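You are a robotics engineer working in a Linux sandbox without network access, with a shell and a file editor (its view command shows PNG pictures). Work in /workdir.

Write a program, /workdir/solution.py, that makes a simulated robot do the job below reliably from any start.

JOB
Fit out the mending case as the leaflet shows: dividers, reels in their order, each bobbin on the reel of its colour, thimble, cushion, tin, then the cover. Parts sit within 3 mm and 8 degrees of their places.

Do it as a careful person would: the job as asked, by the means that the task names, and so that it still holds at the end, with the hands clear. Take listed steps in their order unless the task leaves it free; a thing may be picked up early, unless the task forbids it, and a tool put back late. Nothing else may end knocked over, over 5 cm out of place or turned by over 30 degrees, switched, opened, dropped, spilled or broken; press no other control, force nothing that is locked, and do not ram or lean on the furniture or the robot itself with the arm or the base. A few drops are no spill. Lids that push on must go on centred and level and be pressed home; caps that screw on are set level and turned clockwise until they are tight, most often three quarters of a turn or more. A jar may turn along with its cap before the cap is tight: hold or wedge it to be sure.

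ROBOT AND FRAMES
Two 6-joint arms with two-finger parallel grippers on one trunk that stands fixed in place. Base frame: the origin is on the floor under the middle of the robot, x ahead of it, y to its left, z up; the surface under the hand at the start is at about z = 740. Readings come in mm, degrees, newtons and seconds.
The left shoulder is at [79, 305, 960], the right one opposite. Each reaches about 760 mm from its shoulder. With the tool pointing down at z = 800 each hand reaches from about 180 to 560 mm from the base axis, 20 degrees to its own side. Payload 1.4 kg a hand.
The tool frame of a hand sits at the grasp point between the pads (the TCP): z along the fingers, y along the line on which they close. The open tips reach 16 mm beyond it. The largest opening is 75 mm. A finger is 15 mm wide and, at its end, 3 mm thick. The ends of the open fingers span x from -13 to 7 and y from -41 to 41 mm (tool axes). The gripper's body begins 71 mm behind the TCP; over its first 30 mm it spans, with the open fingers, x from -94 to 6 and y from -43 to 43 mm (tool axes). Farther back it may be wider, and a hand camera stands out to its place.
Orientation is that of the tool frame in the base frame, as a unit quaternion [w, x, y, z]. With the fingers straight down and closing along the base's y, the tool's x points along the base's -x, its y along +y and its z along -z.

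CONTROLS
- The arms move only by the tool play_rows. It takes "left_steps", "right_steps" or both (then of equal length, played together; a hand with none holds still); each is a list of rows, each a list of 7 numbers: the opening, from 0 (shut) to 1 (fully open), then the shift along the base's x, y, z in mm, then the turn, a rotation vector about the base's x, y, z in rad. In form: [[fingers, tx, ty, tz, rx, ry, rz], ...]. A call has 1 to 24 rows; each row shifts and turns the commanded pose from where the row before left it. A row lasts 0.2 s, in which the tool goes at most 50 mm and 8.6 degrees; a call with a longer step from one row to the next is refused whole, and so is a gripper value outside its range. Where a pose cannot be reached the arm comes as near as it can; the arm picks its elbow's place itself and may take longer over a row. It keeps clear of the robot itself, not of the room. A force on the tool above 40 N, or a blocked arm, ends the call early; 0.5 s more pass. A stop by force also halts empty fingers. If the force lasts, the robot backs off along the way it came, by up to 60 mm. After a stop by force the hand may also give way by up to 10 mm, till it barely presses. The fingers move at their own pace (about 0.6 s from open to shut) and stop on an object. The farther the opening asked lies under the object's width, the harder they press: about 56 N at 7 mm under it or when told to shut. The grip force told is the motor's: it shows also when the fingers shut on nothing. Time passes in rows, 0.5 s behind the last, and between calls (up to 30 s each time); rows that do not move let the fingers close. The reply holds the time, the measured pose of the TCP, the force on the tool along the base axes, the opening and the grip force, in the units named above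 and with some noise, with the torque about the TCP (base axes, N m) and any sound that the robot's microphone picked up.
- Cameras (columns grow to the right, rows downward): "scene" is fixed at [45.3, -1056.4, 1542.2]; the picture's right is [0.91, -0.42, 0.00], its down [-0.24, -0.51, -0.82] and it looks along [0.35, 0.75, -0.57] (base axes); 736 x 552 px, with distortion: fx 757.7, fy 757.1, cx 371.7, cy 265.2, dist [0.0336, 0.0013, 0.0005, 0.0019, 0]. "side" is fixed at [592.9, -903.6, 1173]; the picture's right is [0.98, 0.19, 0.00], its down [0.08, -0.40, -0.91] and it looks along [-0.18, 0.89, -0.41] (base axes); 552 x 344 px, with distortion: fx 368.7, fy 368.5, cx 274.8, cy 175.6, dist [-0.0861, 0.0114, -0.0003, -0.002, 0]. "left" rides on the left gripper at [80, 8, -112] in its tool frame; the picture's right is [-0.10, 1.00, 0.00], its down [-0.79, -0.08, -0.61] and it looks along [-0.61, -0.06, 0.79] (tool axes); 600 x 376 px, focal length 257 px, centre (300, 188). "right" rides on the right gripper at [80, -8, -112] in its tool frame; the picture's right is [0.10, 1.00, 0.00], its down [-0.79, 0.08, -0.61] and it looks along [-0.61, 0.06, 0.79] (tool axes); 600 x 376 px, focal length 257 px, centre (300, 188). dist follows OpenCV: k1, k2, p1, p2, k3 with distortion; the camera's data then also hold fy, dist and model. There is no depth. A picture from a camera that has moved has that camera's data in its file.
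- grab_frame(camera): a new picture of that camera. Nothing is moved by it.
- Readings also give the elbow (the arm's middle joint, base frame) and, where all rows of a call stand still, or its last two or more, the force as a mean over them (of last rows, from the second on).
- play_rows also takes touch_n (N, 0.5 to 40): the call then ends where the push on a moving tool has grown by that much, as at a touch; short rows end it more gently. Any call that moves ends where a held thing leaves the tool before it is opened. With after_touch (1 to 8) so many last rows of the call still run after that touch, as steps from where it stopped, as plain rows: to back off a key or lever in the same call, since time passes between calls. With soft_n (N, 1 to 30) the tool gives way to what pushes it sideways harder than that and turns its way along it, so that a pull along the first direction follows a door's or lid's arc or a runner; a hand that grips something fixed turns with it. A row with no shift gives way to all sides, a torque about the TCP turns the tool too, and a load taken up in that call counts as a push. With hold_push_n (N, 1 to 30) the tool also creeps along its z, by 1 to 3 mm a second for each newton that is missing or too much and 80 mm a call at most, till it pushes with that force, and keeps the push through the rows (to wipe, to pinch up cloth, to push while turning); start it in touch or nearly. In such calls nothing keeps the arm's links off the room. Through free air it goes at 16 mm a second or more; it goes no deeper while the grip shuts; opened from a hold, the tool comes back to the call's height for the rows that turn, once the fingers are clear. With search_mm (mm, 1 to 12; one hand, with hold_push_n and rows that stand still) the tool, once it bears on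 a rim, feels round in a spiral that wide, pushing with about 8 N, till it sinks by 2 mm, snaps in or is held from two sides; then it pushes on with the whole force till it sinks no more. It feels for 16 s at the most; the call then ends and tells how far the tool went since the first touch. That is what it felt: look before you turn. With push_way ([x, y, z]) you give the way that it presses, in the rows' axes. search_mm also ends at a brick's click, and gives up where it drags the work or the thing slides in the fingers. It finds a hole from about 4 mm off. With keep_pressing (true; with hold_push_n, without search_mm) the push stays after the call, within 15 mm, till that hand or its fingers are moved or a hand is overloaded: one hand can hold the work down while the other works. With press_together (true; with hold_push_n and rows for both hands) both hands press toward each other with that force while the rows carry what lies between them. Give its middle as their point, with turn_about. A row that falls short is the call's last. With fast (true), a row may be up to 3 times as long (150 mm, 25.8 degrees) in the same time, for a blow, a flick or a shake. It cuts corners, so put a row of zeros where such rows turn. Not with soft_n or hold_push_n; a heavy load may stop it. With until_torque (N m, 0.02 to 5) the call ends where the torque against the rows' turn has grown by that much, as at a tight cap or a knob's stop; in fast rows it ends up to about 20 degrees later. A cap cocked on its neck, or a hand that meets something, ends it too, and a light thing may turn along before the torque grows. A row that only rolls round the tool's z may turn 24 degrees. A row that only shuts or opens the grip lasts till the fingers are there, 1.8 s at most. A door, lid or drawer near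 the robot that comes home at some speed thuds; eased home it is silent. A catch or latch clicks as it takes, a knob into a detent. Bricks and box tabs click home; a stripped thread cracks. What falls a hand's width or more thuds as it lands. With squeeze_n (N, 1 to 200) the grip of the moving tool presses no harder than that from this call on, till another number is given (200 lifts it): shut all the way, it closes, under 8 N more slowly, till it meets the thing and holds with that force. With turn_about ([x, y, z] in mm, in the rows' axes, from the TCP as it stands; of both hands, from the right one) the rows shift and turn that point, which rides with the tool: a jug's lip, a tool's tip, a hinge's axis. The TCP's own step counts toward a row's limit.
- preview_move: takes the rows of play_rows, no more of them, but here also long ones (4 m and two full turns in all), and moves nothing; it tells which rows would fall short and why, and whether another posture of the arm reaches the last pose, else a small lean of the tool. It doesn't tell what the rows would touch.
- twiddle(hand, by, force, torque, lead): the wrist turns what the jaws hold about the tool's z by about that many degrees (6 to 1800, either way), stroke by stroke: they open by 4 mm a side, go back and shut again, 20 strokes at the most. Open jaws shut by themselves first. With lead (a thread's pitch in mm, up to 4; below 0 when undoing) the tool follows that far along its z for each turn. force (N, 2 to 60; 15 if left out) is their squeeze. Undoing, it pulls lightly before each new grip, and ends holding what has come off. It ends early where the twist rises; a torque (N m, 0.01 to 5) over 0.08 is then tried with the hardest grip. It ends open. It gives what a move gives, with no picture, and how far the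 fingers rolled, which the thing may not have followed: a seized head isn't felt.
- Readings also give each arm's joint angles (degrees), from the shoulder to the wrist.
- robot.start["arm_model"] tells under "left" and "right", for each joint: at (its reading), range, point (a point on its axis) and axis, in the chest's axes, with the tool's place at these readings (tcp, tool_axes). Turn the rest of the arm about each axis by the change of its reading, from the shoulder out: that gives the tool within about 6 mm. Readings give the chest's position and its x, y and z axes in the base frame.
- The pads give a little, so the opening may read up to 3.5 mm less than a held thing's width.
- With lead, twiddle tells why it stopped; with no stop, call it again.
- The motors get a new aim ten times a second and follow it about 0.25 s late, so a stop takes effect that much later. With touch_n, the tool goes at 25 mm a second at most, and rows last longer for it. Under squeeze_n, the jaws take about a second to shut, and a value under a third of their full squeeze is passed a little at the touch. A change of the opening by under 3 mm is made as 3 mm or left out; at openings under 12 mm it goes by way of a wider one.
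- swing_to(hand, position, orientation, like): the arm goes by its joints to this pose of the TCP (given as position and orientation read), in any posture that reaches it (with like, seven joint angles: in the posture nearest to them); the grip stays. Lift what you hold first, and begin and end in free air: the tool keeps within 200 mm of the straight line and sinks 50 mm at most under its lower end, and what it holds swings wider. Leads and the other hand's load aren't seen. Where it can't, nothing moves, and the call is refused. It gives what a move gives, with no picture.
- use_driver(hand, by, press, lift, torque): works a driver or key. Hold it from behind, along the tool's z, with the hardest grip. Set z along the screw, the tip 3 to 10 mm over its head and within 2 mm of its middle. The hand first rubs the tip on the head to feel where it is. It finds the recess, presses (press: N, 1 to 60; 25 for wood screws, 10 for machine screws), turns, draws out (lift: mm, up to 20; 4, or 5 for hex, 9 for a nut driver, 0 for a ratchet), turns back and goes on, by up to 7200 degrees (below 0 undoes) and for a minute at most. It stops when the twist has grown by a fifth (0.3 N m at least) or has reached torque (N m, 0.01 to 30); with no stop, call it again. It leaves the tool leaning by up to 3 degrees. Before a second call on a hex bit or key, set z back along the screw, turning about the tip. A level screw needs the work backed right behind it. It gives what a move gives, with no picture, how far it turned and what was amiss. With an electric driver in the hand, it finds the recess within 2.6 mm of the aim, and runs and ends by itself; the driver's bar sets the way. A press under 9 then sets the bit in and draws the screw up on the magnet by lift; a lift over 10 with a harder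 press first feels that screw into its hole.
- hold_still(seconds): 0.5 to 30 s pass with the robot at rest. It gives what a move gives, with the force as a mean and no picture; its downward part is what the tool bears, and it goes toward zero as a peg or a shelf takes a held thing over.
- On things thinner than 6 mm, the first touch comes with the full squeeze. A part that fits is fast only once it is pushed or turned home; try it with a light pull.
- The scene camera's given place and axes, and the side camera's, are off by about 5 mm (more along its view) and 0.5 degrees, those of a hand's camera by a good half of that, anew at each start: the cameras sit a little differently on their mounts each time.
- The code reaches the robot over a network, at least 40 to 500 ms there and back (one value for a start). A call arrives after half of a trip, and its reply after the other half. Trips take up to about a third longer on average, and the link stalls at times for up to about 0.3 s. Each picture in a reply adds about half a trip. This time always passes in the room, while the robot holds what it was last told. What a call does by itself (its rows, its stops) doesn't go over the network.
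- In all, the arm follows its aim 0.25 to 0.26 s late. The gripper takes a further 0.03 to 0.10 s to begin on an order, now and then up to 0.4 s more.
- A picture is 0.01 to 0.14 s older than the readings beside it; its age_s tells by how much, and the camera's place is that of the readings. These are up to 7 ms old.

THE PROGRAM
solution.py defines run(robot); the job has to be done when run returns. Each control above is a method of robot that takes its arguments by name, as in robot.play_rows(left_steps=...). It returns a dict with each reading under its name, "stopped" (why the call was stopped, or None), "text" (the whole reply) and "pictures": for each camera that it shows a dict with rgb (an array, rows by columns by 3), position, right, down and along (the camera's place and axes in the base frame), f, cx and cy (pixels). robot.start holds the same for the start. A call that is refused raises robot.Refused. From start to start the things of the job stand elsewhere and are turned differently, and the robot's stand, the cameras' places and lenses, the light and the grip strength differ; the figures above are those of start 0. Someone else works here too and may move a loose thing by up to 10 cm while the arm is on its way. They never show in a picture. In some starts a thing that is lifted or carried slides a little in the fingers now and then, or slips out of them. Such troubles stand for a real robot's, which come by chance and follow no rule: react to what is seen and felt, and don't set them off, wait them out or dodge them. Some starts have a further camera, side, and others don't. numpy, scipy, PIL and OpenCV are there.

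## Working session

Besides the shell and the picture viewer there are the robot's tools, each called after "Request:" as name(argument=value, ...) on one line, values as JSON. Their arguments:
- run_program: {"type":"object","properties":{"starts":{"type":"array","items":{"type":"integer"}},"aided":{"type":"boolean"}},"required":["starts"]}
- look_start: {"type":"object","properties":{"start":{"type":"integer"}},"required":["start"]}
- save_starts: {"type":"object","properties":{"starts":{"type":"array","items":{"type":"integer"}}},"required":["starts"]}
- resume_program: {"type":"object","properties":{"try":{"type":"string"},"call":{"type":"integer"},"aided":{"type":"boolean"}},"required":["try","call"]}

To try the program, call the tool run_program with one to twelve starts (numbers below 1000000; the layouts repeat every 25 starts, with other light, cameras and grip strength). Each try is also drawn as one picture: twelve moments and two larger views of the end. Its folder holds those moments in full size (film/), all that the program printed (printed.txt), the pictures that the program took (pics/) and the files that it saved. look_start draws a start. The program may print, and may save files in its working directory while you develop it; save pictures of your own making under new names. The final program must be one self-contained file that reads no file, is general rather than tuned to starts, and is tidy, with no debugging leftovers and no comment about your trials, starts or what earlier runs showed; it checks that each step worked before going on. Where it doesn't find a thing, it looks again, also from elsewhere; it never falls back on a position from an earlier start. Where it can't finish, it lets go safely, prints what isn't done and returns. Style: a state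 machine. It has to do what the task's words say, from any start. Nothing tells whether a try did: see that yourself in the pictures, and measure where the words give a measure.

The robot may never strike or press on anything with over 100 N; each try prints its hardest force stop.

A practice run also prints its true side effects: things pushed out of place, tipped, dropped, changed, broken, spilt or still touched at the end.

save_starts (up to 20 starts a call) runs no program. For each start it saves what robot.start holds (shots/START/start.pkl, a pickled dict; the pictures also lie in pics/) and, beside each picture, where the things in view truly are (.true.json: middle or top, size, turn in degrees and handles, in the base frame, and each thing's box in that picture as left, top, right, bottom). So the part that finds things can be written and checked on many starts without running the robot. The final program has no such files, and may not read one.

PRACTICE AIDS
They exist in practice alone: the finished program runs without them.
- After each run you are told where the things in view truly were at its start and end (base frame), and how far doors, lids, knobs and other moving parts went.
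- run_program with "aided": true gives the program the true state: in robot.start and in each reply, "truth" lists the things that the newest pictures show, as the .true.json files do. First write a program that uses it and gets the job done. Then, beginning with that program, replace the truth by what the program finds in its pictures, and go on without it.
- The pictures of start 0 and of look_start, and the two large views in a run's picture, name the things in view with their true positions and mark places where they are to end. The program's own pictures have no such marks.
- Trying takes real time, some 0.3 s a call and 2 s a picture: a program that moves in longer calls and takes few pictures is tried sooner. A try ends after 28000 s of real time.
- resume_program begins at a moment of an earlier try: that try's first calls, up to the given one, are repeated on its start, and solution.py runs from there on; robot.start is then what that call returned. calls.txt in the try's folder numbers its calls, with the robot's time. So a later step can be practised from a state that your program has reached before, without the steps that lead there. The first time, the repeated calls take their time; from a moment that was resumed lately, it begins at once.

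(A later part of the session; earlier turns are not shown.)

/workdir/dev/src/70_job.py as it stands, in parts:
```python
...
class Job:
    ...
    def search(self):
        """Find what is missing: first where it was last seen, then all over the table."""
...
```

```bash
cd /workdir/dev/src; cat 70_job*; cd ..; cat main.py ed.py build.py lg.sh pp.py t40.py
```

```text
# ---------------------------------------------------------------- the job

State = enum.Enum("State", "CALIBRATE SEARCH PLAN PULL_CASE PICK SET_DOWN SEAT CHECK RECOVER "
                           "FINISH DONE")

# Views as (swivel, tilt, distance), and the points of the table to look at as (x, y, tilt).
CALIBRATION_VIEWS = ((0, 5, 260), (55, 0, 260), (25, 25, 280), (-25, 25, 280), (-55, 0, 260),
                     (0, 30, 380))
TABLE_POINTS = ((660, 100, 15), (660, 290, 15), (660, 480, 15), (480, 480, 5), (480, 290, 5),
                (480, 100, 5), (300, 100, 0), (300, 290, 0), (300, 480, 0))
SETBACKS_PER_PART = 8


class Job:
    """The state machine. Each state is the method of its name, which returns the next state."""

    def __init__(self, robot):
        self.link = Link(robot)
        self.arms = [Arm(self.link, "right"), Arm(self.link, "left")]
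        self.bench = Bench(self.arms)
        self.case = self.bench.case
        self.calibrated, self.station, self.move, self.pull = False, None, None, None
        self.last_seen, self.confirmed = {}, set()
        self.setbacks = collections.Counter()

    def run(self):
        state = State.CALIBRATE
        while state is not State.DONE:
            state = self.step(state)

    def step(self, state):
        try:
            return getattr(self, state.name.lower())()
        except Setback as setback:
            print(f"{state.name}: {setback}")
            stage = len(self.bench.left_to_do())
            self.setbacks[stage] += 1
            if self.setbacks[stage] > SETBACKS_PER_PART + 2:
                return self.report()
            giving_up = self.setbacks[stage] > SETBACKS_PER_PART
            return State.FINISH if giving_up else State.RECOVER

    # ---- states

    def calibrate(self):
        """Learn each arm's errors from several views of the case."""
        calibration, landmark = Calibration(self.arms), None
        for arm in self.arms:
            if not arm.find_fingers():
                self.look_at(arm, (400, 250 * arm.sign), 0, 0, 340)
                arm.find_fingers()
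        for arm in self.arms:
            self.glimpse_case(arm)
            views = 0
            for view in CALIBRATION_VIEWS:
                picture = self.look_at(arm, self.case.pose[:2, 3], *view)
                before, fit = self.case.pose, self.case.fit_roughly(picture)
                if not fit:
                    self.glimpse_case(arm)
                    continue
                if landmark is None or views and norm(difference(before, fit.pose)[3:5]) > 25:
                    landmark = calibration.new_landmark(fit.pose)
                calibration.add(landmark, arm, picture, fit)
                calibration.solve()
                self.case.put(standing(*calibration.landmarks[landmark]))
                views += 1
            if views < 4:
                raise Setback(f"the {arm.side} hand saw too little of the case")
        self.calibrated = True
        return State.SEARCH

    def search(self):
        """Find what is missing: first where it was last seen, then all over the table."""
        bench = self.bench
        for pictures in self.ways_to_look():
            for thing in bench.missing():
                if thing.find(pictures, bench.screens(thing)):
                    was = self.last_seen.pop(thing, None)
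                    if was is not None and thing in bench.parts and norm(was - thing.pose[:2, 3]) < 8:
                        self.confirmed.add(thing)
            if not bench.missing():
                if bench.area is None:
                    bench.mark_area()
                return State.PLAN
        raise Setback("not found: " + ", ".join(thing.name for thing in bench.missing()))

    def plan(self):
        bench = self.bench
        if not self.calibrated:
            return State.CALIBRATE
        if bench.missing():
            return State.SEARCH
        if not bench.left_to_do():
            return State.FINISH
        if self.station is None or norm(difference(self.station, self.case.pose)) > 12:
            path = bench.plan_station()
            if path is not None:
                loose = bench.loose_parts()
                for part in itertools.compress(loose, bench.in_the_way(path, loose)):
                    self.move = bench.plan_stopover(part, path)
                    return State.PICK
                self.pull = bench.plan_pull(path)
                return State.PULL_CASE
            self.station = self.case.pose
        part = next((arm.load for arm in self.arms if arm.load), bench.left_to_do()[0])
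        due = part is bench.left_to_do()[0]
        self.move = bench.plan_move(part, part.pose) if due else None
        if not self.move and isinstance(part, Divider):
            self.station = None
            raise Setback(f"the {part.name} can't be brought to its place")
        self.move = self.move or bench.plan_stopover(part, self.case.pose[None])
        return State.PICK

    def pull_case(self):
        """Slide the case over the table by one of its walls."""
        _, arm, grip, path = self.pull
        self.take_hold(arm, self.case, grip)
        for stop in np.array_split(path[1:], len(path) // 6 + 1):
            arm.glide(stop[-1] @ grip, 10)
            self.case.put(arm.pose @ inv(grip))
            self.measure(self.case, arm.look())
            if norm(difference(stop[-1], self.case.pose) * (2, 2, 2, 1, 1, 1)) > 22:
                break
        self.let_go(arm, self.case)
        self.measure(self.case, arm.look())
        return State.PLAN

    def pick(self):
        _, arm, part, source, grip, _, seating = self.move
        if arm.load is not part:
            part.put(source, part.holder)
            self.take_hold(arm, part, grip)
            slide = to_twist(inv(arm.pose) @ part.pose @ grip) * (0, 1, 0, 1, 0, 1)
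            part.put(arm.pose @ from_twist(slide) @ inv(grip), arm)
            arm.load = part
            arm.glide(arm.raised(arm.pose, 12), 6)
            arm.glide(arm.raised(arm.pose, 25), 13)
            self.measure_load(arm, arm.look())
        return State.SEAT if seating else State.SET_DOWN

    def set_down(self):
        _, arm, part, _, _, spot, _ = self.move
        self.go(arm, arm.raised(spot @ inv(part.local), 30))
        self.measure_load(arm, arm.look())
        arm.glide(shifted(spot, 8 * EZ) @ inv(part.local), 12)
        arm.glide(shifted(spot, -1.5 * EZ) @ inv(part.local), 4)
        part.put(levelled(part.pose))
        self.let_go(arm, part)
        self.measure(part, arm.look())
        return State.PLAN

    def seat(self):
        """Lower the part into its place, watching it and the case in the same pictures."""
        _, arm, part, _, _, seat, _ = self.move
        self.go(arm, self.over_seat(seat, part.approach))
        self.sight(seat)
        for offset in part.offsets:
            aim = seat @ standing(*offset, 0)
            self.line_up(aim)
            if self.lower(aim):
                arm.glide(arm.pose)
                part.put(self.case.pose @ seat, self.case)
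                self.let_go(arm, part)
                return State.CHECK
            arm.glide(shifted(arm.pose, (part.entry + 8 - self.height_over(seat)) * EZ), 8)
            self.sight(seat)
        raise Setback(f"the {part.name} does not go in")

    def check(self):
        """See that the part sits where it should, now that the hand has let go."""
        _, arm, part, _, _, seat, _ = self.move
        for view in (None, (0, 15, 200), (40, 15, 200), (-40, 15, 200)):
            picture = self.look_at(arm, part.pose[:2, 3], *view) if view else arm.look()
            self.measure(self.case, picture)
            if part.sits(picture, self.bench.screens(part)):
                print(f"in place: {part.name}")
                return State.PLAN
        self.lose(part)
        raise Setback(f"the {part.name} is not in its place")

    def recover(self):
        """Take stock of what the hands hold, and bring them up into free air."""
        for arm in self.arms:
            if arm.load and not self.grips(arm, arm.load):
                self.lose(arm.load)
                arm.load = None
            if not arm.load and arm.opening == 0:
                arm.set_jaws(max(arm.width + 10, 20))
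            rise = TABLE + 125 - arm.pose[2, 3]
            if rise > 5:
                arm.glide(arm.raised(arm.pose, rise), 15)
        return State.PLAN

    def finish(self):
        """Put down what is still held, and take the hands away."""
        for arm in self.arms:
            if arm.load:
                self.move = self.bench.plan_stopover(arm.load, self.case.pose[None])
                self.set_down()
        for arm in self.arms:
            arm.travel(arm.rest, self.bench.obstacles(arm))
        return self.report()

    def report(self):
        names = [part.name for part in self.bench.left_to_do()]
        print("not done: " + ", ".join(names) if names else "the case is fitted out")
        return State.DONE

    # ---- looking

    def go(self, arm, target):
        """Move an arm, once the other one is out of the way."""
        for other in self.arms:
            if other is not arm and norm(difference(other.pose, other.rest)[3:]) > 40:
                other.travel(other.rest, self.bench.obstacles(other))
        arm.travel(target, self.bench.obstacles(arm))

    def look_at(self, arm, place, swivel, tilt, distance):
        point, obstacles = np.array([*place, TABLE]), self.bench.obstacles(arm)
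        self.go(arm, arm.viewpoint(point, obstacles, swivel, tilt, distance))
        return arm.look()

    def glimpse_case(self, arm):
        """Find the case roughly, with an arm whose errors aren't known yet."""
        for place in ((540, 40), (680, 40), (400, 40), (540, 240 * arm.sign)):
            picture = self.look_at(arm, place, 0, 10, 340)
            fits = [self.case.fit_roughly(picture, guess)
                    for guess in self.case.guesses([picture], ())]
            if any(fits):
                best = max(filter(None, fits), key=lambda fit: fit.count * fit.support ** 4)
                self.case.put(levelled(best.pose))
                return
        raise Setback("the case is not in sight")

    def ways_to_look(self):
        """Ever wider sets of pictures to search in."""
        for place in list(self.last_seen.values()):
            arm = min(self.arms, key=lambda arm: arm.reach_to(np.r_[place, 0]) + 150 * bool(arm.load))
            yield [self.look_at(arm, place, swivel, 15, 280) for swivel in (-25, 25)]
        for swivel, back in ((0, 0), (30, 60), (-30, -60)):
            yield [self.look_at(arm, (x - back, y * arm.sign), swivel, tilt, 280)
                   for arm in self.arms[::-1] for x, y, tilt in TABLE_POINTS]

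    def lose(self, thing):
        self.last_seen[thing] = thing.pose[:2, 3]
        thing.put(None)

    def measure(self, thing, picture):
        """Measure a thing anew; one that was just confirmed from elsewhere needn't show well."""
        if not thing.follow(picture, self.bench.screens(thing)) and thing not in self.confirmed:
            self.lose(self.bench.rack if thing.holder is self.bench.rack else thing)
            raise Setback(f"the {thing.name} is not where it was")

    def measure_load(self, arm, picture):
        part = arm.load
        if not self.grips(arm, part):
            raise Setback(f"the {part.name} has slipped out")
        part.follow_in_hand(picture, self.bench.screens(part))

    # ---- handling

    @staticmethod
    def grips(arm, thing):
        return thing.width - min(4.5, 0.6 * thing.width) < arm.width < thing.width + 2.5

    def take_hold(self, arm, thing, grip):
        arm.set_jaws(thing.opening)
        self.go(arm, arm.raised(thing.pose @ grip, 70))
        for rise, tries in ((HOVER, 0), (0, 2)):
            before = thing.pose
            self.measure(thing, arm.look())
            if norm(difference(before, thing.pose)[3:]) > 15:
                raise Setback(f"the {thing.name} has been moved")
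            arm.settle(arm.raised(thing.pose @ grip, rise), [PINCH], 1.3, tries)
        self.confirmed.discard(thing)
        arm.set_jaws(0, squeeze_n=thing.squeeze)
        if not self.grips(arm, thing):
            raise Setback(f"the fingers missed the {thing.name}")

    def let_go(self, arm, thing):
        arm.set_jaws(thing.release)
        arm.load = None
        arm.glide(arm.raised(arm.pose, 15), 8)
        arm.glide(arm.raised(arm.pose, 50), 25)

    def over_seat(self, aim, height):
        """The tool's pose that holds the part at that height over an aim in the case."""
        return self.case.pose @ shifted(aim, height * EZ) @ inv(self.move.part.local)

    def height_over(self, aim):
        return apply(inv(self.case.pose @ aim), self.move.part.pose[:3, 3])[2]

    def sight(self, aim):
        """How far the held part is out of line with an aim in the case."""
        arm, part = self.move.arm, self.move.part
        picture = arm.look()
        self.measure(self.case, picture)
        self.measure_load(arm, picture)
        off = apply(inv(self.case.pose @ aim) @ part.pose, part.contacts) - part.contacts
        return norm(off[:, :2], axis=1).max()

    def line_up(self, aim):
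        """Bring the part just over its entry, as nearly in line as the joints' friction allows."""
        arm, part = self.move.arm, self.move.part
        for allowed in (1.1, 1.4, 1.7):
            contacts = apply(part.local, part.contacts)
            arm.settle(self.over_seat(aim, part.entry + 5), contacts, allowed - 0.1, 3)
            if self.sight(aim) < allowed + 0.2:
                return

    def lower(self, aim):
        """Lower the part into its seat by stages; False if it catches on the way."""
        arm, part = self.move.arm, self.move.part
        for height in np.arange(part.entry - part.nudge, 3, -13):
            arm.glide(self.over_seat(aim, height), 4)
            if self.height_over(aim) > height + 0.4 * part.nudge:
                return False
        arm.glide(self.over_seat(aim, -part.press), 4)
        self.sight(aim)
        return self.height_over(aim) < 2


def run(robot):
    Job(robot).run()
"""dev wrapper: records, logs, checkpoints"""
import lib,os,time,json,builtins
from lib import *
from rec import Recorder
LOG=[None,None]
def log(*a): print(LOG[1].n,*a,file=LOG[0],flush=True)
def wrap_(cls,name,after):
    f=getattr(cls,name)
    def g(self,*a,**k):
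        r=f(self,*a,**k); after(self,r,*a,**k); return r
    setattr(cls,name,g)
def afit(self,r,picture,guess,others,reaches,*a):
    if JOB[0] and JOB[0].state!=State.SEARCH: log('   fit',self.name,len(reaches),f'{r.support:.2f} {r.count:.0f}',to_twist(inv(guess)@r.pose).round(1))
JOB=[None]
wrap_(Thing,'fit',afit)
wrap_(Job,'sight',lambda s,r,aim:log('  sight',round(r,1),to_twist(inv(s.case.pose@aim)@s.move.part.pose).round(1),'F',s.move.arm.sensed('ft_force'),'w',s.move.arm.width))
wrap_(Job,'lower',lambda s,r,aim:log('  lower',r,to_twist(inv(s.case.pose@aim)@s.move.part.pose).round(1),'F',s.move.arm.sensed('ft_force')))
wrap_(Job,'take_hold',lambda s,r,arm,t,g:log('  hold',t.name,difference(t.pose@g,arm.pose).round(1),'F',arm.sensed('ft_force'),'w',arm.width))
wrap_(Thing,'put',lambda s,r,f,h=None:log('   found',s.name,f[:3,3].round(1),round(yaw_of(f),1)) if f is not None and JOB[0] and JOB[0].state==State.SEARCH else None)
def say(*a):
    log('PRINT',*a)
    if not str(a[0]).startswith('in place'): builtins.print(LOG[1].n,*a)
lib.print=say
def save(job,name):
    r=job.link.robot; rd=job.link.readings; job.link.robot=None; job.link.readings={k:v for k,v in rd.items() if k!='pictures'}
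    pickle.dump(job,open(name,'wb')); job.link.robot=r; job.link.readings=rd
def load(path,robot):
    job=pickle.load(open(path,'rb')); job.link.robot=robot
    fresh=Bench(job.arms)
    job.bench.dividers=job.bench.case.dividers=job.bench.parts[:4]
    for a in job.arms:
        if not hasattr(a,'aim'): a.aim=a.reading
    for old,new in zip(job.bench.things,fresh.things):
        for k,v in new.__dict__.items():
            if k not in('holder','local','dividers') and not(k in DYNAMIC and k in old.__dict__): old.__dict__[k]=v
    return job
DYNAMIC=('gripped','lying')
def drive(job,state,until=None,cks=True):
    JOB[0]=job
    while state is not State.DONE:
        job.state=state; m=job.move
        extra=''
        if state==State.PICK: extra=f'{m.part.name} {m.arm.side} tilt {tilt_of(m.grip):.0f} cost {m.cost:.0f} from {m.source[:2,3].round()} yaw {yaw_of(m.source):.0f} to {m.target[:2,3].round()} yaw {yaw_of(m.target):.0f} seat {m.seating}'
        if state==State.PULL_CASE: p=job.pull; extra=f'{p.arm.side} {p.grip[:3,3].round()} tilt {tilt_of(p.grip):.0f} {p.path[0][:2,3].round()} by {difference(p.path[0],p.path[-1]).round()}'
        log('STATE',state.name,extra,f't={job.link.readings["time"]:.0f} cpu={time.process_time():.0f}')
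        if cks: os.makedirs('ck',exist_ok=True); save(job,f'ck/{LOG[1].n}_{state.name}.pk')
        if until and until(job,state): return
        state=job.step(state)
def run(robot):
    cfg=json.load(open('/workdir/dev/cfg.json')); ck=cfg.get('ck')
    LOG[0]=open('log.txt','w'); LOG[1]=robot=Recorder(robot,int(os.path.basename(ck).split('_')[0]) if ck else 0)
    until=eval('lambda job,state:'+cfg.get('until','False'))
    try:
        if ck: job=load(ck,robot); drive(job,job.state,until)
        else: drive(Job(robot),State.CALIBRATE,until)
    except Exception as e:
        import traceback; log(traceback.format_exc()); builtins.print('CRASH',repr(e))
def sub(f,a,b):
    import glob
    p=glob.glob(f'/workdir/dev/src/{f}*')[0]; s=open(p).read(); assert s.count(a)==1,(f,s.count(a),a); open(p,'w').write(s.replace(a,b))
def cut(f,start,end,new):
    import glob
    p=glob.glob(f'/workdir/dev/src/{f}*')[0]; s=open(p).read(); assert s.count(start)==1,(f,s.count(start),start)
    i=s.index(start); j=s.index(end,i+1) if end else len(s); open(p,'w').write(s[:i]+new+s[j:])
"""python build.py final|dev"""
import glob,sys
if sys.argv[1]=='final':
    s='\n\n'.join(open(f).read() for f in sorted(glob.glob('/workdir/dev/src/*.py')))
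    open('/workdir/solution.py','w').write(s)
    print(len(s.splitlines()),'lines; long:',[i+1 for i,l in enumerate(s.splitlines()) if len(l)>100])
else:
    open('/workdir/solution.py','w').write("import sys\nsys.path.insert(0,'/workdir/dev')\nfrom main import run\n")
#!/bin/bash
# lg.sh run start from to [grep -v pattern]
awk -v a=$3 -v b=$4 '$1>=a && $1<=b' /workdir/runs/0$1_start$2/log.txt | grep -v -E "${5:-zzz}" | sed -E 's/ +/ /g; s/\[ /[/g; s/-0\. /0 /g; s/ 0\. / 0 /g; s/ cpu=.*//' | cut -c1-118
"""pp.py 'run:n,n run:n' cols scale box"""
import sys,cv2
from view import sheet
from rec import *
box=eval(sys.argv[4]) if len(sys.argv)>4 else (0,0,600,290); ims=[];lab=[]
for w in sys.argv[1].split():
    r,ns=w.split(':'); C={c[0]:c for c in calls(r.replace('s','_start').zfill(10+len(r.split('s')[1])-1))}
    for n in map(int,ns.split(',')):
        while not C[n][3].get('pictures'): n+=1
        ims.append(list(decode(C[n][3])['pictures'].values())[0]['rgb'][box[1]:box[3],box[0]:box[2]]); lab.append(f'{r}:{n}')
sheet(ims,'a',int(sys.argv[2]),float(sys.argv[3]),lab)
"""replay a run from a checkpoint and collect the pictures as the job saw them"""
from lib import *
import main,glob,os
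from rec import *
def ckfor(run,n):
    fs=sorted(glob.glob(rundir(run)+'/ck/*.pk'),key=lambda f:(int(os.path.basename(f).split('_')[0]),os.path.getmtime(f)))
    return [f for f in fs if int(os.path.basename(f).split('_')[0])<n][-1]
def replay(run,n,stop=10**9):
    f=ckfor(run,n); r=Replay(run,stop,int(os.path.basename(f).split('_')[0])); return r,main.load(f,r)
_C={}
def picture(run,n,job=None):
    if run not in _C: _C[run]={c[0]:c for c in calls(run)}
    C=_C[run]
    if job is None: job=main.load(ckfor(run,n),None)
    side,view=list(decode(C[n][3])['pictures'].items())[0]; arm=[a for a in job.arms if a.side==side][0]
    job.link.readings=C[n-1][3]; tool,(joints,_)=arm.pose,arm.kinematics.inverse(arm.reading)
    p=Picture(view,tool@arm.mount,arm.grey,placed(hand_solids(arm.width),tool),joints); p.tool=tool; p.arm=arm; return job,p
def traced(run,n0,n1):
    """replay from the checkpoint before n0 with the old sources' logic; yields nothing, use hooks"""
```

```bash
cd /workdir; for s in 0 1 2 3 4 5 6 7 8 9; do echo "== $s"; grep -E "STATE PICK (short|long)" runs/020_start$s/log.txt | sed -E 's/ +/ /g; s/ cpu=.*//; s/STATE PICK //; s/ seat True//' | cut -c1-110 | head -5; done
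```

```text
== 0
154 long divider left tilt 15 cost 54 from [488. 297.] yaw -76 to [0. 0.] yaw 180 t=182
193 short divider 1 left tilt 30 cost 125 from [449. 287.] yaw -76 to [-60. 0.] yaw 90 t=225
298 short divider 1 left tilt 30 cost 52 from [529. -25.] yaw -91 to [-60. 0.] yaw 90 t=321
377 short divider 1 left tilt 29 cost 47 from [531. -24.] yaw -90 to [-60. 0.] yaw 90 t=393
463 short divider 1 left tilt 29 cost 42 from [528. -24.] yaw -90 to [-60. 0.] yaw 90 t=469
== 1
103 long divider left tilt 20 cost 59 from [469. 341.] yaw 90 to [0. 0.] yaw 180 t=145
142 short divider 1 left tilt 25 cost 61 from [429. 342.] yaw 90 to [-60. 0.] yaw -90 t=217
207 short divider 2 left tilt 25 cost 60 from [389. 342.] yaw 90 to [0. 0.] yaw -90 t=300
218 short divider 2 left tilt 25 cost 59 from [389. 340.] yaw 89 to [0. 0.] yaw -90 t=317
302 short divider 2 left tilt 25 cost 23 from [501. 15.] yaw 5 to [0. 0.] yaw -90 t=416
== 2
215 long divider left tilt 15 cost 49 from [376. 299.] yaw 74 to [0. 0.] yaw 0 t=241
247 short divider 1 left tilt 10 cost 80 from [337. 310.] yaw 74 to [-60. 0.] yaw 90 t=280
281 short divider 2 left tilt 10 cost 81 from [299. 321.] yaw 74 to [0. 0.] yaw 90 t=315
311 short divider 3 left tilt 5 cost 83 from [260. 332.] yaw 74 to [60. 0.] yaw 90 t=346
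== 3
103 long divider left tilt 15 cost 50 from [476. 471.] yaw -55 to [0. 0.] yaw 0 t=130
133 short divider 1 left tilt 10 cost 79 from [443. 448.] yaw -55 to [-60. 0.] yaw 90 t=186
163 short divider 2 left tilt 10 cost 79 from [411. 425.] yaw -55 to [0. 0.] yaw 90 t=222
197 short divider 3 left tilt 10 cost 80 from [378. 402.] yaw -55 to [60. 0.] yaw 90 t=262
== 4
234 long divider left tilt 15 cost 48 from [534. 347.] yaw 82 to [0. 0.] yaw 0 t=281
281 short divider 1 left tilt 10 cost 81 from [494. 352.] yaw 82 to [-60. 0.] yaw 90 t=335
== 5
238 long divider left tilt 15 cost 51 from [471. 416.] yaw 81 to [0. 0.] yaw 0 t=286
270 short divider 1 left tilt 15 cost 76 from [432. 422.] yaw 81 to [-60. 0.] yaw 90 t=328
301 short divider 2 left tilt 15 cost 76 from [392. 429.] yaw 81 to [0. 0.] yaw 90 t=363
334 short divider 3 left tilt 10 cost 77 from [353. 435.] yaw 81 to [60. 0.] yaw 90 t=397
== 6
148 long divider left tilt 15 cost 46 from [527. 335.] yaw 71 to [0. 0.] yaw 0 t=172
186 short divider 1 left tilt 25 cost 60 from [489. 347.] yaw 71 to [-60. 0.] yaw -90 t=213
== 7
173 long divider left tilt 15 cost 44 from [386. 390.] yaw 86 to [0. 0.] yaw 0 t=229
202 short divider 1 left tilt 25 cost 64 from [346. 393.] yaw 86 to [-60. 0.] yaw -90 t=265
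275 short divider 1 left tilt 25 cost 32 from [333. 76.] yaw -122 to [-60. 0.] yaw -90 t=343
340 short divider 1 left tilt 25 cost 32 from [331. 74.] yaw -121 to [-60. 0.] yaw -90 t=407
416 short divider 1 left tilt 25 cost 32 from [330. 76.] yaw -121 to [-60. 0.] yaw -90 t=483
== 8
176 long divider left tilt 15 cost 48 from [513. 357.] yaw 83 to [0. 0.] yaw 0 t=271
269 long divider left tilt 12 cost 6 from [469. 40.] yaw 18 to [0. 0.] yaw 0 t=393
322 short divider 1 left tilt 25 cost 59 from [473. 361.] yaw 83 to [-60. 0.] yaw -90 t=458
355 short divider 2 left tilt 25 cost 60 from [433. 366.] yaw 83 to [0. 0.] yaw -90 t=505
448 short divider 2 left tilt 25 cost 18 from [467. 38.] yaw -72 to [0. 0.] yaw -90 t=631
== 9
221 long divider left tilt 15 cost 49 from [428. 389.] yaw 93 to [0. 0.] yaw 0 t=271
289 short divider 1 left tilt 25 cost 60 from [388. 387.] yaw 93 to [-60. 0.] yaw -90 t=338
376 short divider 1 left tilt 24 cost 18 from [347. -35.] yaw -85 to [-60. 0.] yaw -90 t=430
446 short divider 1 left tilt 24 cost 19 from [346. -35.] yaw -86 to [-60. 0.] yaw -90 t=498
526 short divider 1 left tilt 23 cost 19 from [347. -33.] yaw -86 to [-60. 0.] yaw -90 t=574
```

```bash
cd /workdir; cat dev/lib.py; cat dev/rec.py; cat dev/view.py
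```

```text
import glob as _g,os as _o
for _f in sorted(_g.glob('/workdir/dev/src/*.py')): exec(compile(open(_f).read(),_f,'exec'))
import pickle
from view import sheet,load
np.set_printoptions(precision=2,suppress=True,linewidth=200)
def campose(p):
    R=np.array([p['right'],p['down'],p['along']]).T
    return pose(p['position'],Rotation.from_matrix(R).as_matrix())
def overlay(pic,items,scale=2,box=None,gain=110):
    """items: (model,frame,colour[,others])"""
    if box is None: box=(0,0,*pic.size)
    x0,y0,x1,y1=[int(v) for v in box]; x0=max(x0,0); y0=max(y0,0)
    img=cv2.resize(np.clip(pic.rgb[y0:y1,x0:x1]*gain,0,255).astype(np.uint8),None,fx=scale,fy=scale,interpolation=cv2.INTER_CUBIC)
    for model,frame,col,*o in items:
        if isinstance(model,np.ndarray): P=apply(frame,model)
        else:
            e=model.edges_seen_from(apply(inv(frame),pic.eye)); P=apply(frame,e[:,0]); P=P[pic.shows(P,*o)]
        for u in (pic.project(P)-[x0,y0]+.5)*scale-.5:
            if np.abs(u).max()<1e4: cv2.circle(img,(int(u[0]*16),int(u[1]*16)),14,col,-1,cv2.LINE_AA,4)
    return img
def around(pic,point,r=45):
    u=pic.project(np.array(point,float)); u=np.clip(u,r,pic.size-r); return (*(u-r),*(u+r))
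def param_fit(builder,G,keys,obs,reaches=(4,3,2,2,1.5),faint=.05,prior=.02):
    """obs: list of [pictures, pose, spread]; edges index must be stable under parameter changes"""
    G=dict(G); G0=dict(G)
    for reach in reaches:
        m=builder(G); data=[]
        for o in obs:
            o.append(o[1]) if len(o)==3 else None
            o[1]=Fit(o[0],m,o[1],o[2],(reach,),faint=faint).pose
            d=[]
            for p in o[0]:
                eye=apply(inv(o[1]),p.eye); e=m.edges_seen_from(eye); e=e[p.shows(apply(o[1],e[:,0]))]
                if not len(e): continue
                u,n,s,_=find_edges(p,e,o[1],reach); k=s>faint/2
                dP=[]
                for key in keys:
                    g=dict(G); g[key]+=.01; m2=builder(g); m2.solids=[]; e2=m2.edges_seen_from(eye)
                    j=np.argmin(norm(e[:,None,0]-e2[None,:,0],axis=2)+norm(e[:,None,2]-e2[None,:,2],axis=2),1); x=(e2[j,0]-e[:,0])/.01; x[norm(x,axis=1)>5]=0; dP.append(x[k])
                d.append((p,e[k,0],u[k],n[k],np.minimum(1,s[k]/3/faint),np.array(dP)))
            data.append(d)
        def f(v):
            r=[(np.array([G[k]-G0[k] for k in keys])+v[:len(keys)])*prior]
            for i,(o,d) in enumerate(zip(obs,data)):
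                T=o[1]@from_twist(v[len(keys)+6*i:][:6]); r.append(.3*to_twist(inv(o[3])@T)/o[2])
                for p,P,u,n,w,dP in d: r.append(((p.project(apply(T,P+np.tensordot(v[:len(keys)],dP,1)))-u)*n).sum(1)*w)
            return np.concatenate(r)
        s=least_squares(f,np.zeros(len(keys)+6*len(obs)),loss='cauchy',f_scale=max(.4,reach/5),x_scale='jac',max_nfev=12)
        for k,x in zip(keys,s.x): G[k]+=x
        for i,o in enumerate(obs): o[1]=o[1]@from_twist(s.x[len(keys)+6*i:][:6])
    print('median',np.median(np.abs(s.fun)).round(3),{k:round(float(G[k]),2) for k in keys})
    return G
"""dev recorder / replayer"""
import pickle,os,glob,time,cv2,numpy as np
class Recorder:
    def __init__(s,robot,first=0):
        s._r=robot; s.start=robot.start; s.Refused=robot.Refused; s.n=first; s._f=open('calls.pkl','wb'); s._put('start',{},robot.start); s.truth=robot.start.get('truth')
    def _put(s,name,kw,r):
        r=dict(r)
        if r.get('pictures'): r['pictures']={c:{**p,'rgb':cv2.imencode('.png',np.asarray(p['rgb']),[cv2.IMWRITE_PNG_COMPRESSION,1])[1]} for c,p in r['pictures'].items()}
        pickle.dump((s.n,name,kw,r),s._f); s._f.flush()
    def __getattr__(s,name):
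        if name.startswith('_'): raise AttributeError(name)
        def f(**kw):
            s.n+=1
            try: r=getattr(s._r,name)(**kw)
            except s.Refused as e: s._put(name,kw,{'refused':str(e)}); raise
            s._put(name,kw,r)
            if r.get('truth'): s.truth=r['truth']
            return r
        return f
def rundir(run): return glob.glob(f'/workdir/runs/{int(run):03d}_*')[0] if str(run).isdigit() else '/workdir/runs/'+run
def calls(run):
    out=[]
    with open(rundir(run)+'/calls.pkl','rb') as f:
        while True:
            try: out.append(pickle.load(f))
            except (EOFError,pickle.UnpicklingError): return out
def decode(r):
    r=dict(r)
    if r.get('pictures'): r['pictures']={c:{**p,'rgb':cv2.imdecode(p['rgb'],1)} for c,p in r['pictures'].items()}
    return r
class End(BaseException): pass
class Replay:
    class Refused(Exception): pass
    def __init__(s,run,stop=10**9,after=None):
        s.c=calls(run); s.i=0 if after is None else after-s.c[0][0]; s.start=decode(s.c[s.i][3]); s.n=s.c[s.i][0]; s.stop=stop; s.truth=s.start.get('truth')
    def __getattr__(s,name):
        if name.startswith('_'): raise AttributeError(name)
        def f(**kw):
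            s.i+=1
            if s.i>=len(s.c) or s.c[s.i][0]>s.stop: raise End('end')
            s.n,nm,k,r=s.c[s.i]
            if nm!=name: raise End(f'diverged at {s.n}: wanted {name}, logged {nm}')
            if 'refused' in r: raise s.Refused(r['refused'])
            if r.get('truth'): s.truth=r['truth']
            return decode(r)
        return f
import pickle,sys,cv2,numpy as np
def sheet(ims,name,cols=3,scale=1.0,labels=None):
    ims=[cv2.resize(i,None,fx=scale,fy=scale,interpolation=cv2.INTER_CUBIC if scale>1 else cv2.INTER_AREA) if scale!=1 else i.copy() for i in ims]
    h=max(i.shape[0] for i in ims); w=max(i.shape[1] for i in ims)
    rows=(len(ims)+cols-1)//cols
    W=np.zeros((rows*h,min(cols,len(ims))*w,3),np.uint8)
    for k,i in enumerate(ims):
        if i.ndim==2: i=np.dstack([i]*3)
        i=np.ascontiguousarray(i)
        if labels is not None: cv2.putText(i,str(labels[k]),(4,16),0,0.5,(255,255,0),1,cv2.LINE_AA)
        y,x=(k//cols)*h,(k%cols)*w
        W[y:y+i.shape[0],x:x+i.shape[1]]=i
    cv2.imwrite('/workdir/v/'+name+'.png',W[...,::-1])
def load(run):
    import glob
    return pickle.load(open(glob.glob(f'/workdir/runs/{int(run):03d}_*/shots.pkl')[0],'rb'))
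if __name__=='__main__':
    S=load(sys.argv[1]); idx=eval(sys.argv[2])
    sheet([S[i]['pic']['rgb'] for i in idx],'a',int(sys.argv[3]) if len(sys.argv)>3 else 3,float(sys.argv[4]) if len(sys.argv)>4 else 1,[f"{i} {S[i]['tag']}" for i in idx])
```

```bash
cd /workdir; dev/lg.sh 20 9 289 376 "fit case" | head -60
```

```text
289 fit long divider 3 0.98 112 [0. 0 0 -0.1 0 -0.2]
289 PRINT in place: long divider
289 STATE PLAN t=338
289 STATE PICK short divider 1 left tilt 25 cost 60 from [388. 387.] yaw 93 to [-60. 0.] yaw -90 seat True t=338
293 fit short divider 1 3 0.99 79 [0 0 0.2 -0.6 -0.7 0.1]
296 fit short divider 1 3 0.97 73 [0 0 -0.2 -2. 0.2 -0.1]
299 hold short divider 1 [-0.2 0 0.1 -0.3 -0.3 0.4] F [-0.3 -0.1 0.2] w 3.0
303 fit short divider 1 3 0.86 12 [0. 0 -0.2 0 -0.1 0 ]
303 STATE SEAT t=353
307 fit short divider 1 3 0.79 11 [0 0 -0.1 0 0 0 ]
307 sight 2.3 [0.2 0.9 0.2 2. -0.8 51.4] F [-0.8 -0.6 1.4] w 3.0
310 fit short divider 1 3 0.86 12 [0. 0 -0.1 0 -0.1 0 ]
310 sight 0.5 [-0.1 0 0.1 0.5 0.1 29.9] F [0. 0.3 0.5] w 3.0
314 fit short divider 1 3 0.86 12 [0. 0 0 0 0 -0.1]
314 sight 1.8 [-0.6 -0.2 0.2 -1.7 -0.4 3.2] F [-4.1 5.4 18.7] w 3.0
314 lower False [-0.6 -0.2 0.2 -1.7 -0.4 3.2] F [-4.1 5.4 18.7]
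317 fit short divider 1 3 0.64 9 [0 0 -0.1 0 0 0 ]
317 sight 3.0 [-0.5 -0.1 -0.1 -2.8 -0.9 27.2] F [0.3 -0.2 -1. ] w 3.0
320 fit short divider 1 3 0.71 10 [0. 0 -0.1 0 -0.1 0 ]
320 sight 1.6 [-0.1 0 -0.2 -1.2 0.8 28.7] F [0. -0.3 -0.6] w 3.0
323 fit short divider 1 3 0.79 11 [0. 0 -0.1 0 -0.1 0 ]
323 sight 1.0 [-0.1 0 -0.4 -0.8 -0.2 28.5] F [-0.1 -0.3 -0.1] w 3.0
327 fit short divider 1 3 0.64 9 [0. 0 0 0 0.1 0 ]
327 sight 1.1 [-0.7 -0.2 -0.4 -0.9 0.2 7.5] F [-2.5 5.6 24.6] w 3.0
327 lower False [-0.7 -0.2 -0.4 -0.9 0.2 7.5] F [-2.5 5.6 24.6]
330 fit short divider 1 3 0.64 9 [0. 0 0 0 0. -0.]
330 sight 3.0 [-0.5 -0.3 -0.3 -2.5 -1.3 26.6] F [-0.9 0.2 -0.9] w 3.0
334 fit short divider 1 3 0.64 9 [0. 0 0 0 0 -0.]
334 sight 1.1 [-0.1 -0.2 -0.2 -0.8 0.5 29.7] F [1. -0.1 0.5] w 3.0
338 fit short divider 1 3 0.64 9 [0. 0 0 0 -0.1 0 ]
338 sight 0.6 [-0.4 -0.5 -0.3 0.1 0.3 7.7] F [-4. 5.8 22.5] w 3.0
338 lower False [-0.4 -0.5 -0.3 0.1 0.3 7.7] F [-4. 5.8 22.5]
341 fit short divider 1 3 0.64 9 [0. 0 0 0 0 -0.]
341 sight 2.2 [-0.3 -0.4 -0.3 0.8 -1.7 27. ] F [0.8 -0.2 -1. ] w 3.0
344 fit short divider 1 3 0.64 9 [0. 0 0 0 0 -0.]
344 sight 1.3 [0 -0.2 -0.3 0.5 -0.8 28.3] F [1.7 -1.2 -1.3] w 3.0
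348 fit short divider 1 3 0.79 11 [0. 0 0 0 -0.1 0 ]
348 sight 0.3 [-0.3 -0.3 0.2 -0.1 0 6.9] F [-4.3 5.4 23.6] w 3.0
348 lower False [-0.3 -0.3 0.2 -0.1 0 6.9] F [-4.3 5.4 23.6]
351 fit short divider 1 3 0.79 11 [0. 0 0 0 0 -0.]
351 sight 3.3 [-0.3 -0.2 0.1 -3.2 -0.6 27.3] F [0.5 -0.5 -1.4] w 3.0
355 fit short divider 1 3 0.79 11 [0. 0 0 0 -0.1 0 ]
355 sight 1.5 [0.2 -0.2 0.1 -1.1 0.8 29.6] F [0.5 0.3 -0.5] w 3.0
358 fit short divider 1 3 0.79 11 [0. 0 0 0 0. -0.]
358 sight 1.1 [0.3 -0.2 -0.3 -0.1 0.8 28.7] F [-1.1 1.5 0.6] w 3.0
362 fit short divider 1 3 0.71 10 [0. 0 0 0. 0 -0.1]
362 sight 2.7 [-0.5 0 1.1 -2.3 0.1 10.5] F [-3. 8.4 29.2] w 3.0
362 lower False [-0.5 0 1.1 -2.3 0.1 10.5] F [-3. 8.4 29.2]
365 fit short divider 1 3 0.79 11 [0. 0 0 0. 0 -0.1]
365 sight 4.1 [-0.8 0.4 0.7 -3.9 -0.4 24.5] F [0.7 0.1 -0.5] w 3.0
368 fit short divider 1 3 0.57 8 [0. 0 0 0 0. -0.]
368 sight 0.9 [-0.2 0.2 0.2 -0.8 0.1 28.2] F [1.1 -1.4 -0.9] w 3.0
372 fit short divider 1 3 0.86 12 [0. 0 0 0 -0.1 -0.1]
372 sight 4.4 [0.1 -0.9 0.4 4. 1.4 8.4] F [-3.1 2. 22.6] w 3.0
372 lower False [0.1 -0.9 0.4 4. 1.4 8.4] F [-3.1 2. 22.6]
375 fit short divider 1 3 0.71 10 [0. 0 0 0 0 -0.]
375 sight 2.1 [0 -0.4 0.3 1.7 -0.8 27.4] F [0.9 0.9 -1.2] w 3.0
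375 PRINT SEAT: the short divider 1 does not go in
375 STATE RECOVER t=428
376 STATE PLAN t=430
```

```bash
cd /workdir/dev; python pp.py "20s9:305 20s7:218 20s0:209 20s5:286 20s3:149 20s2:327" 3 3 "(230,60,400,260)"
```

```text
(no output)
```

View /workdir/v/a.png

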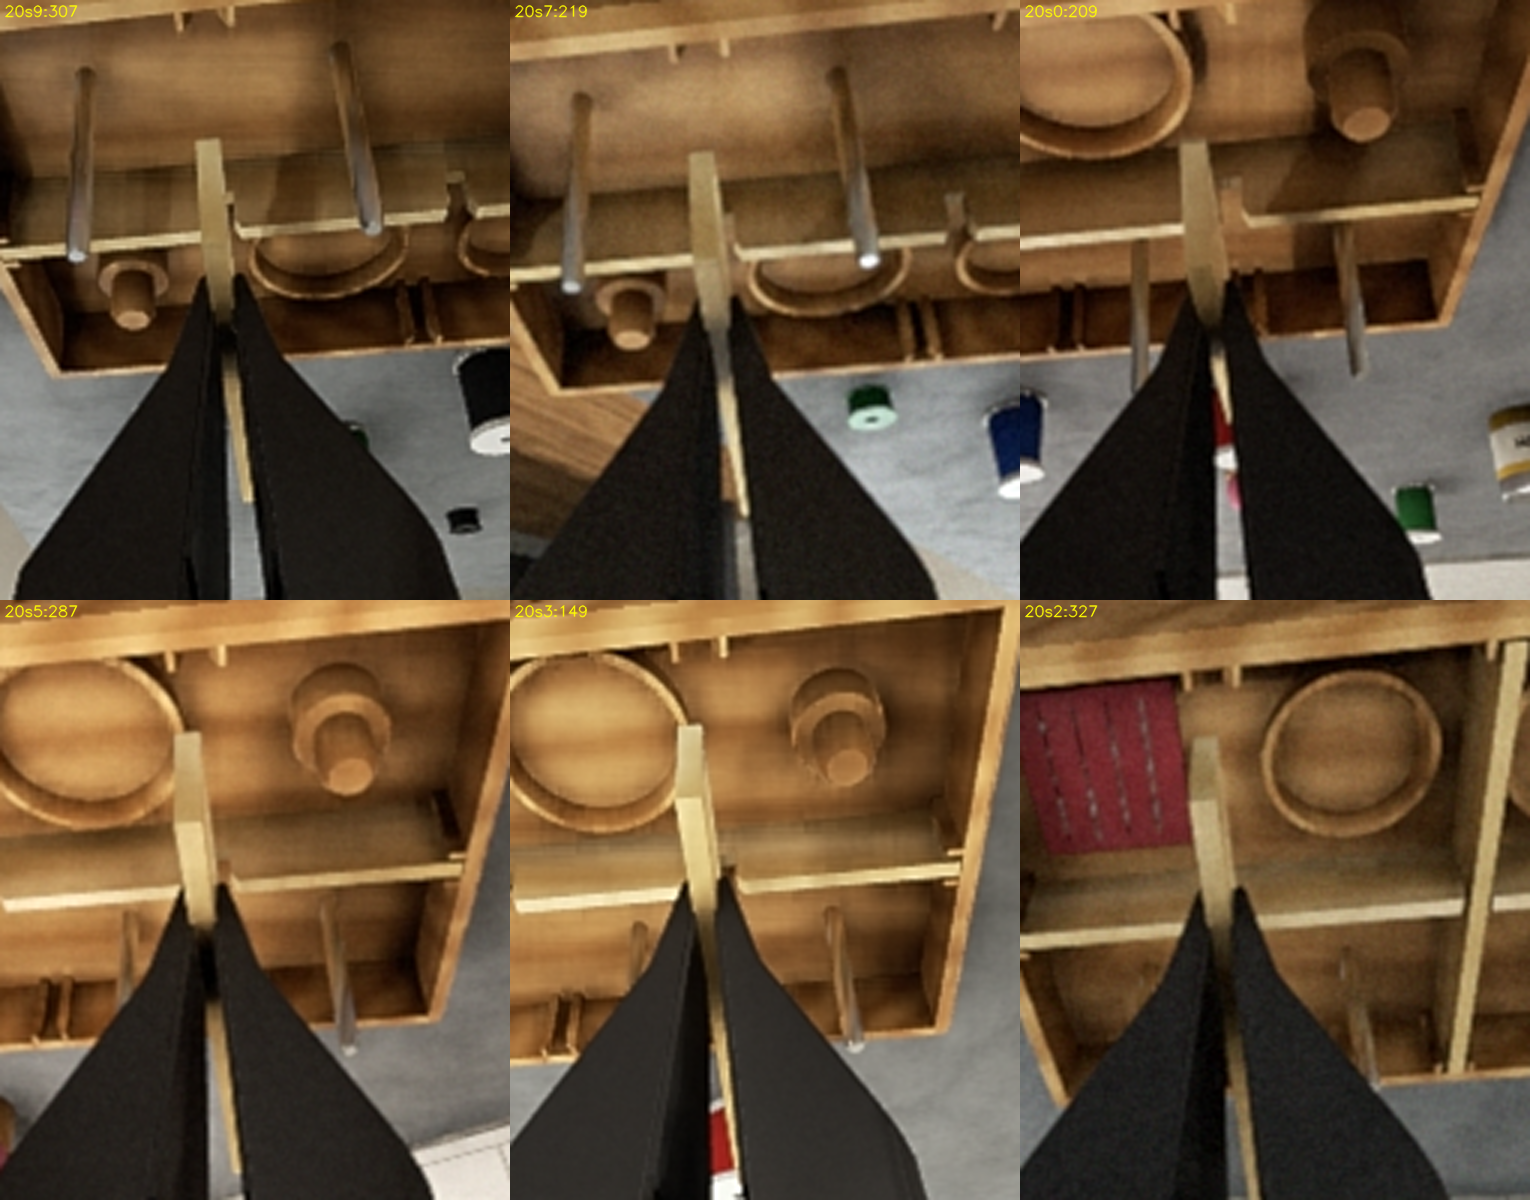

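```bash
cd /workdir; python - <<'E'
import re
for s in range(10):
    L=open(f'runs/020_start{s}/log.txt').read().splitlines(); cur=None; seen=set(); last=None
    for l in L:
        m=re.match(r'(\d+) STATE PICK (\w+ divider ?\d?) left tilt (\d+)',l)
        if m:
            cur=m.group(2).strip()
            if cur in seen: cur=None
            else: seen.add(cur); tilt=m.group(3); res=[]
        elif 'STATE PICK' in l: cur=None
        if cur and ' sight ' in l: prev,last=last,l
        if cur and ' lower ' in l:
            v=re.search(r'\[(.*?)\] F \[(.*?)\]',l); a=[float(x) for x in v.group(1).split()]; F=[float(x) for x in v.group(2).split()]
            p=prev if last.split()[0]==l.split()[0] else last
            b=[float(x) for x in re.search(r'\[(.*?)\]',p).group(1).split()]
            if not res: print(f'\ns{s} {cur[:1]}{cur[-1]} t{tilt} n={l.split()[0]} before x{b[3]} y{b[4]} yaw{b[2]}:',end=' ')
            res.append(1); print(f'z{a[5]}/F{F[2]:.0f}',end=' ')
E
```

```text
s0 lr t15 n=187 before x0.4 y-0.7 yaw-0.3: z-0.1/F7 
s0 s1 t30 n=231 before x2.7 y0.3 yaw-0.1: z8.6/F18 z9.0/F14 z9.3/F14 z8.5/F14 z8.4/F15 z8.7/F11 
s0 s2 t15 n=911 before x-0.2 y-0.9 yaw0.0: z1.0/F11 
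s0 s3 t10 n=947 before x-0.6 y-0.1 yaw0.2: z0.7/F9 
s1 lr t20 n=136 before x-0.0 y-0.8 yaw0.0: z0.3/F5 
s1 s1 t25 n=165 before x1.2 y-0.0 yaw-0.1: z21.1/F6 z21.2/F5 z21.4/F5 z2.0/F10 
s2 lr t15 n=241 before x0.4 y-0.2 yaw-0.0: z0.3/F9 
s2 s1 t10 n=275 before x0.2 y-0.1 yaw-0.1: z1.2/F11 
s2 s2 t10 n=305 before x-0.3 y-0.6 yaw-0.1: z0.9/F11 
s2 s3 t5 n=335 before x0.2 y-0.4 yaw0.2: z0.8/F11 
s3 lr t15 n=127 before x0.2 y0.6 yaw-0.1: z0.1/F9 
s3 s1 t10 n=157 before x-0.1 y-0.0 yaw-0.1: z0.4/F12 
s3 s2 t10 n=191 before x-0.4 y0.8 yaw0.1: z1.0/F10 
s3 s3 t10 n=222 before x-0.7 y-0.4 yaw0.2: z1.1/F8 
s4 lr t15 n=263 before x-0.4 y-0.3 yaw-0.0: z2.4/F10 z2.0/F10 
s4 s1 t10 n=307 before x0.8 y0.5 yaw0.2: z2.4/F11 z2.7/F10 z3.0/F15 z3.9/F12 z3.5/F12 z3.8/F14 
s5 lr t15 n=264 before x-0.6 y0.3 yaw0.1: z0.2/F10 
s5 s1 t15 n=295 before x0.4 y-0.6 yaw-0.3: z0.6/F12 
s5 s2 t15 n=328 before x-0.3 y0.8 yaw-0.0: z1.2/F13 
s5 s3 t10 n=359 before x-0.4 y-0.2 yaw0.2: z0.5/F8 
s6 lr t15 n=180 before x0.5 y0.1 yaw0.1: z0.3/F7 
s6 s1 t25 n=211 before x0.8 y-0.1 yaw-0.2: z2.1/F16 z6.1/F22 z6.1/F24 z9.4/F29 
s7 lr t15 n=196 before x0.1 y-0.6 yaw-0.0: z1.2/F13 
s7 s1 t25 n=224 before x-0.5 y0.6 yaw-0.0: z20.0/F6 z19.7/F6 z20.0/F6 z19.3/F5 z22.4/F16 z19.3/F6 
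s8 lr t15 n=199 before x1.1 y0.1 yaw0.1: z12.9/F25 z12.4/F21 z12.0/F23 z11.3/F22 z10.8/F20 z10.0/F19 
s8 s1 t25 n=349 before x-0.7 y-0.7 yaw-0.1: z0.1/F14 
s8 s2 t25 n=381 before x0.6 y-0.4 yaw-0.1: z6.6/F21 z5.9/F19 z6.1/F20 z5.4/F17 z5.4/F19 z5.6/F17 
s8 s3 t25 n=638 before x-0.6 y0.1 yaw0.1: z1.2/F10 
s9 lr t15 n=245 before x-0.0 y0.4 yaw-0.0: z20.7/F5 z20.2/F5 z19.3/F4 z0.3/F8 
s9 s1 t25 n=314 before x0.5 y0.1 yaw0.1: z3.2/F19 z7.5/F25 z7.7/F22 z6.9/F24 z10.5/F29 z8.4/F23 
s9 s2 t25 n=819 before x0.4 y0.1 yaw0.2: z2.3/F14 z20.9/F5 z19.5/F4 z7.9/F20 z8.2/F18 z7.8/F19 
```

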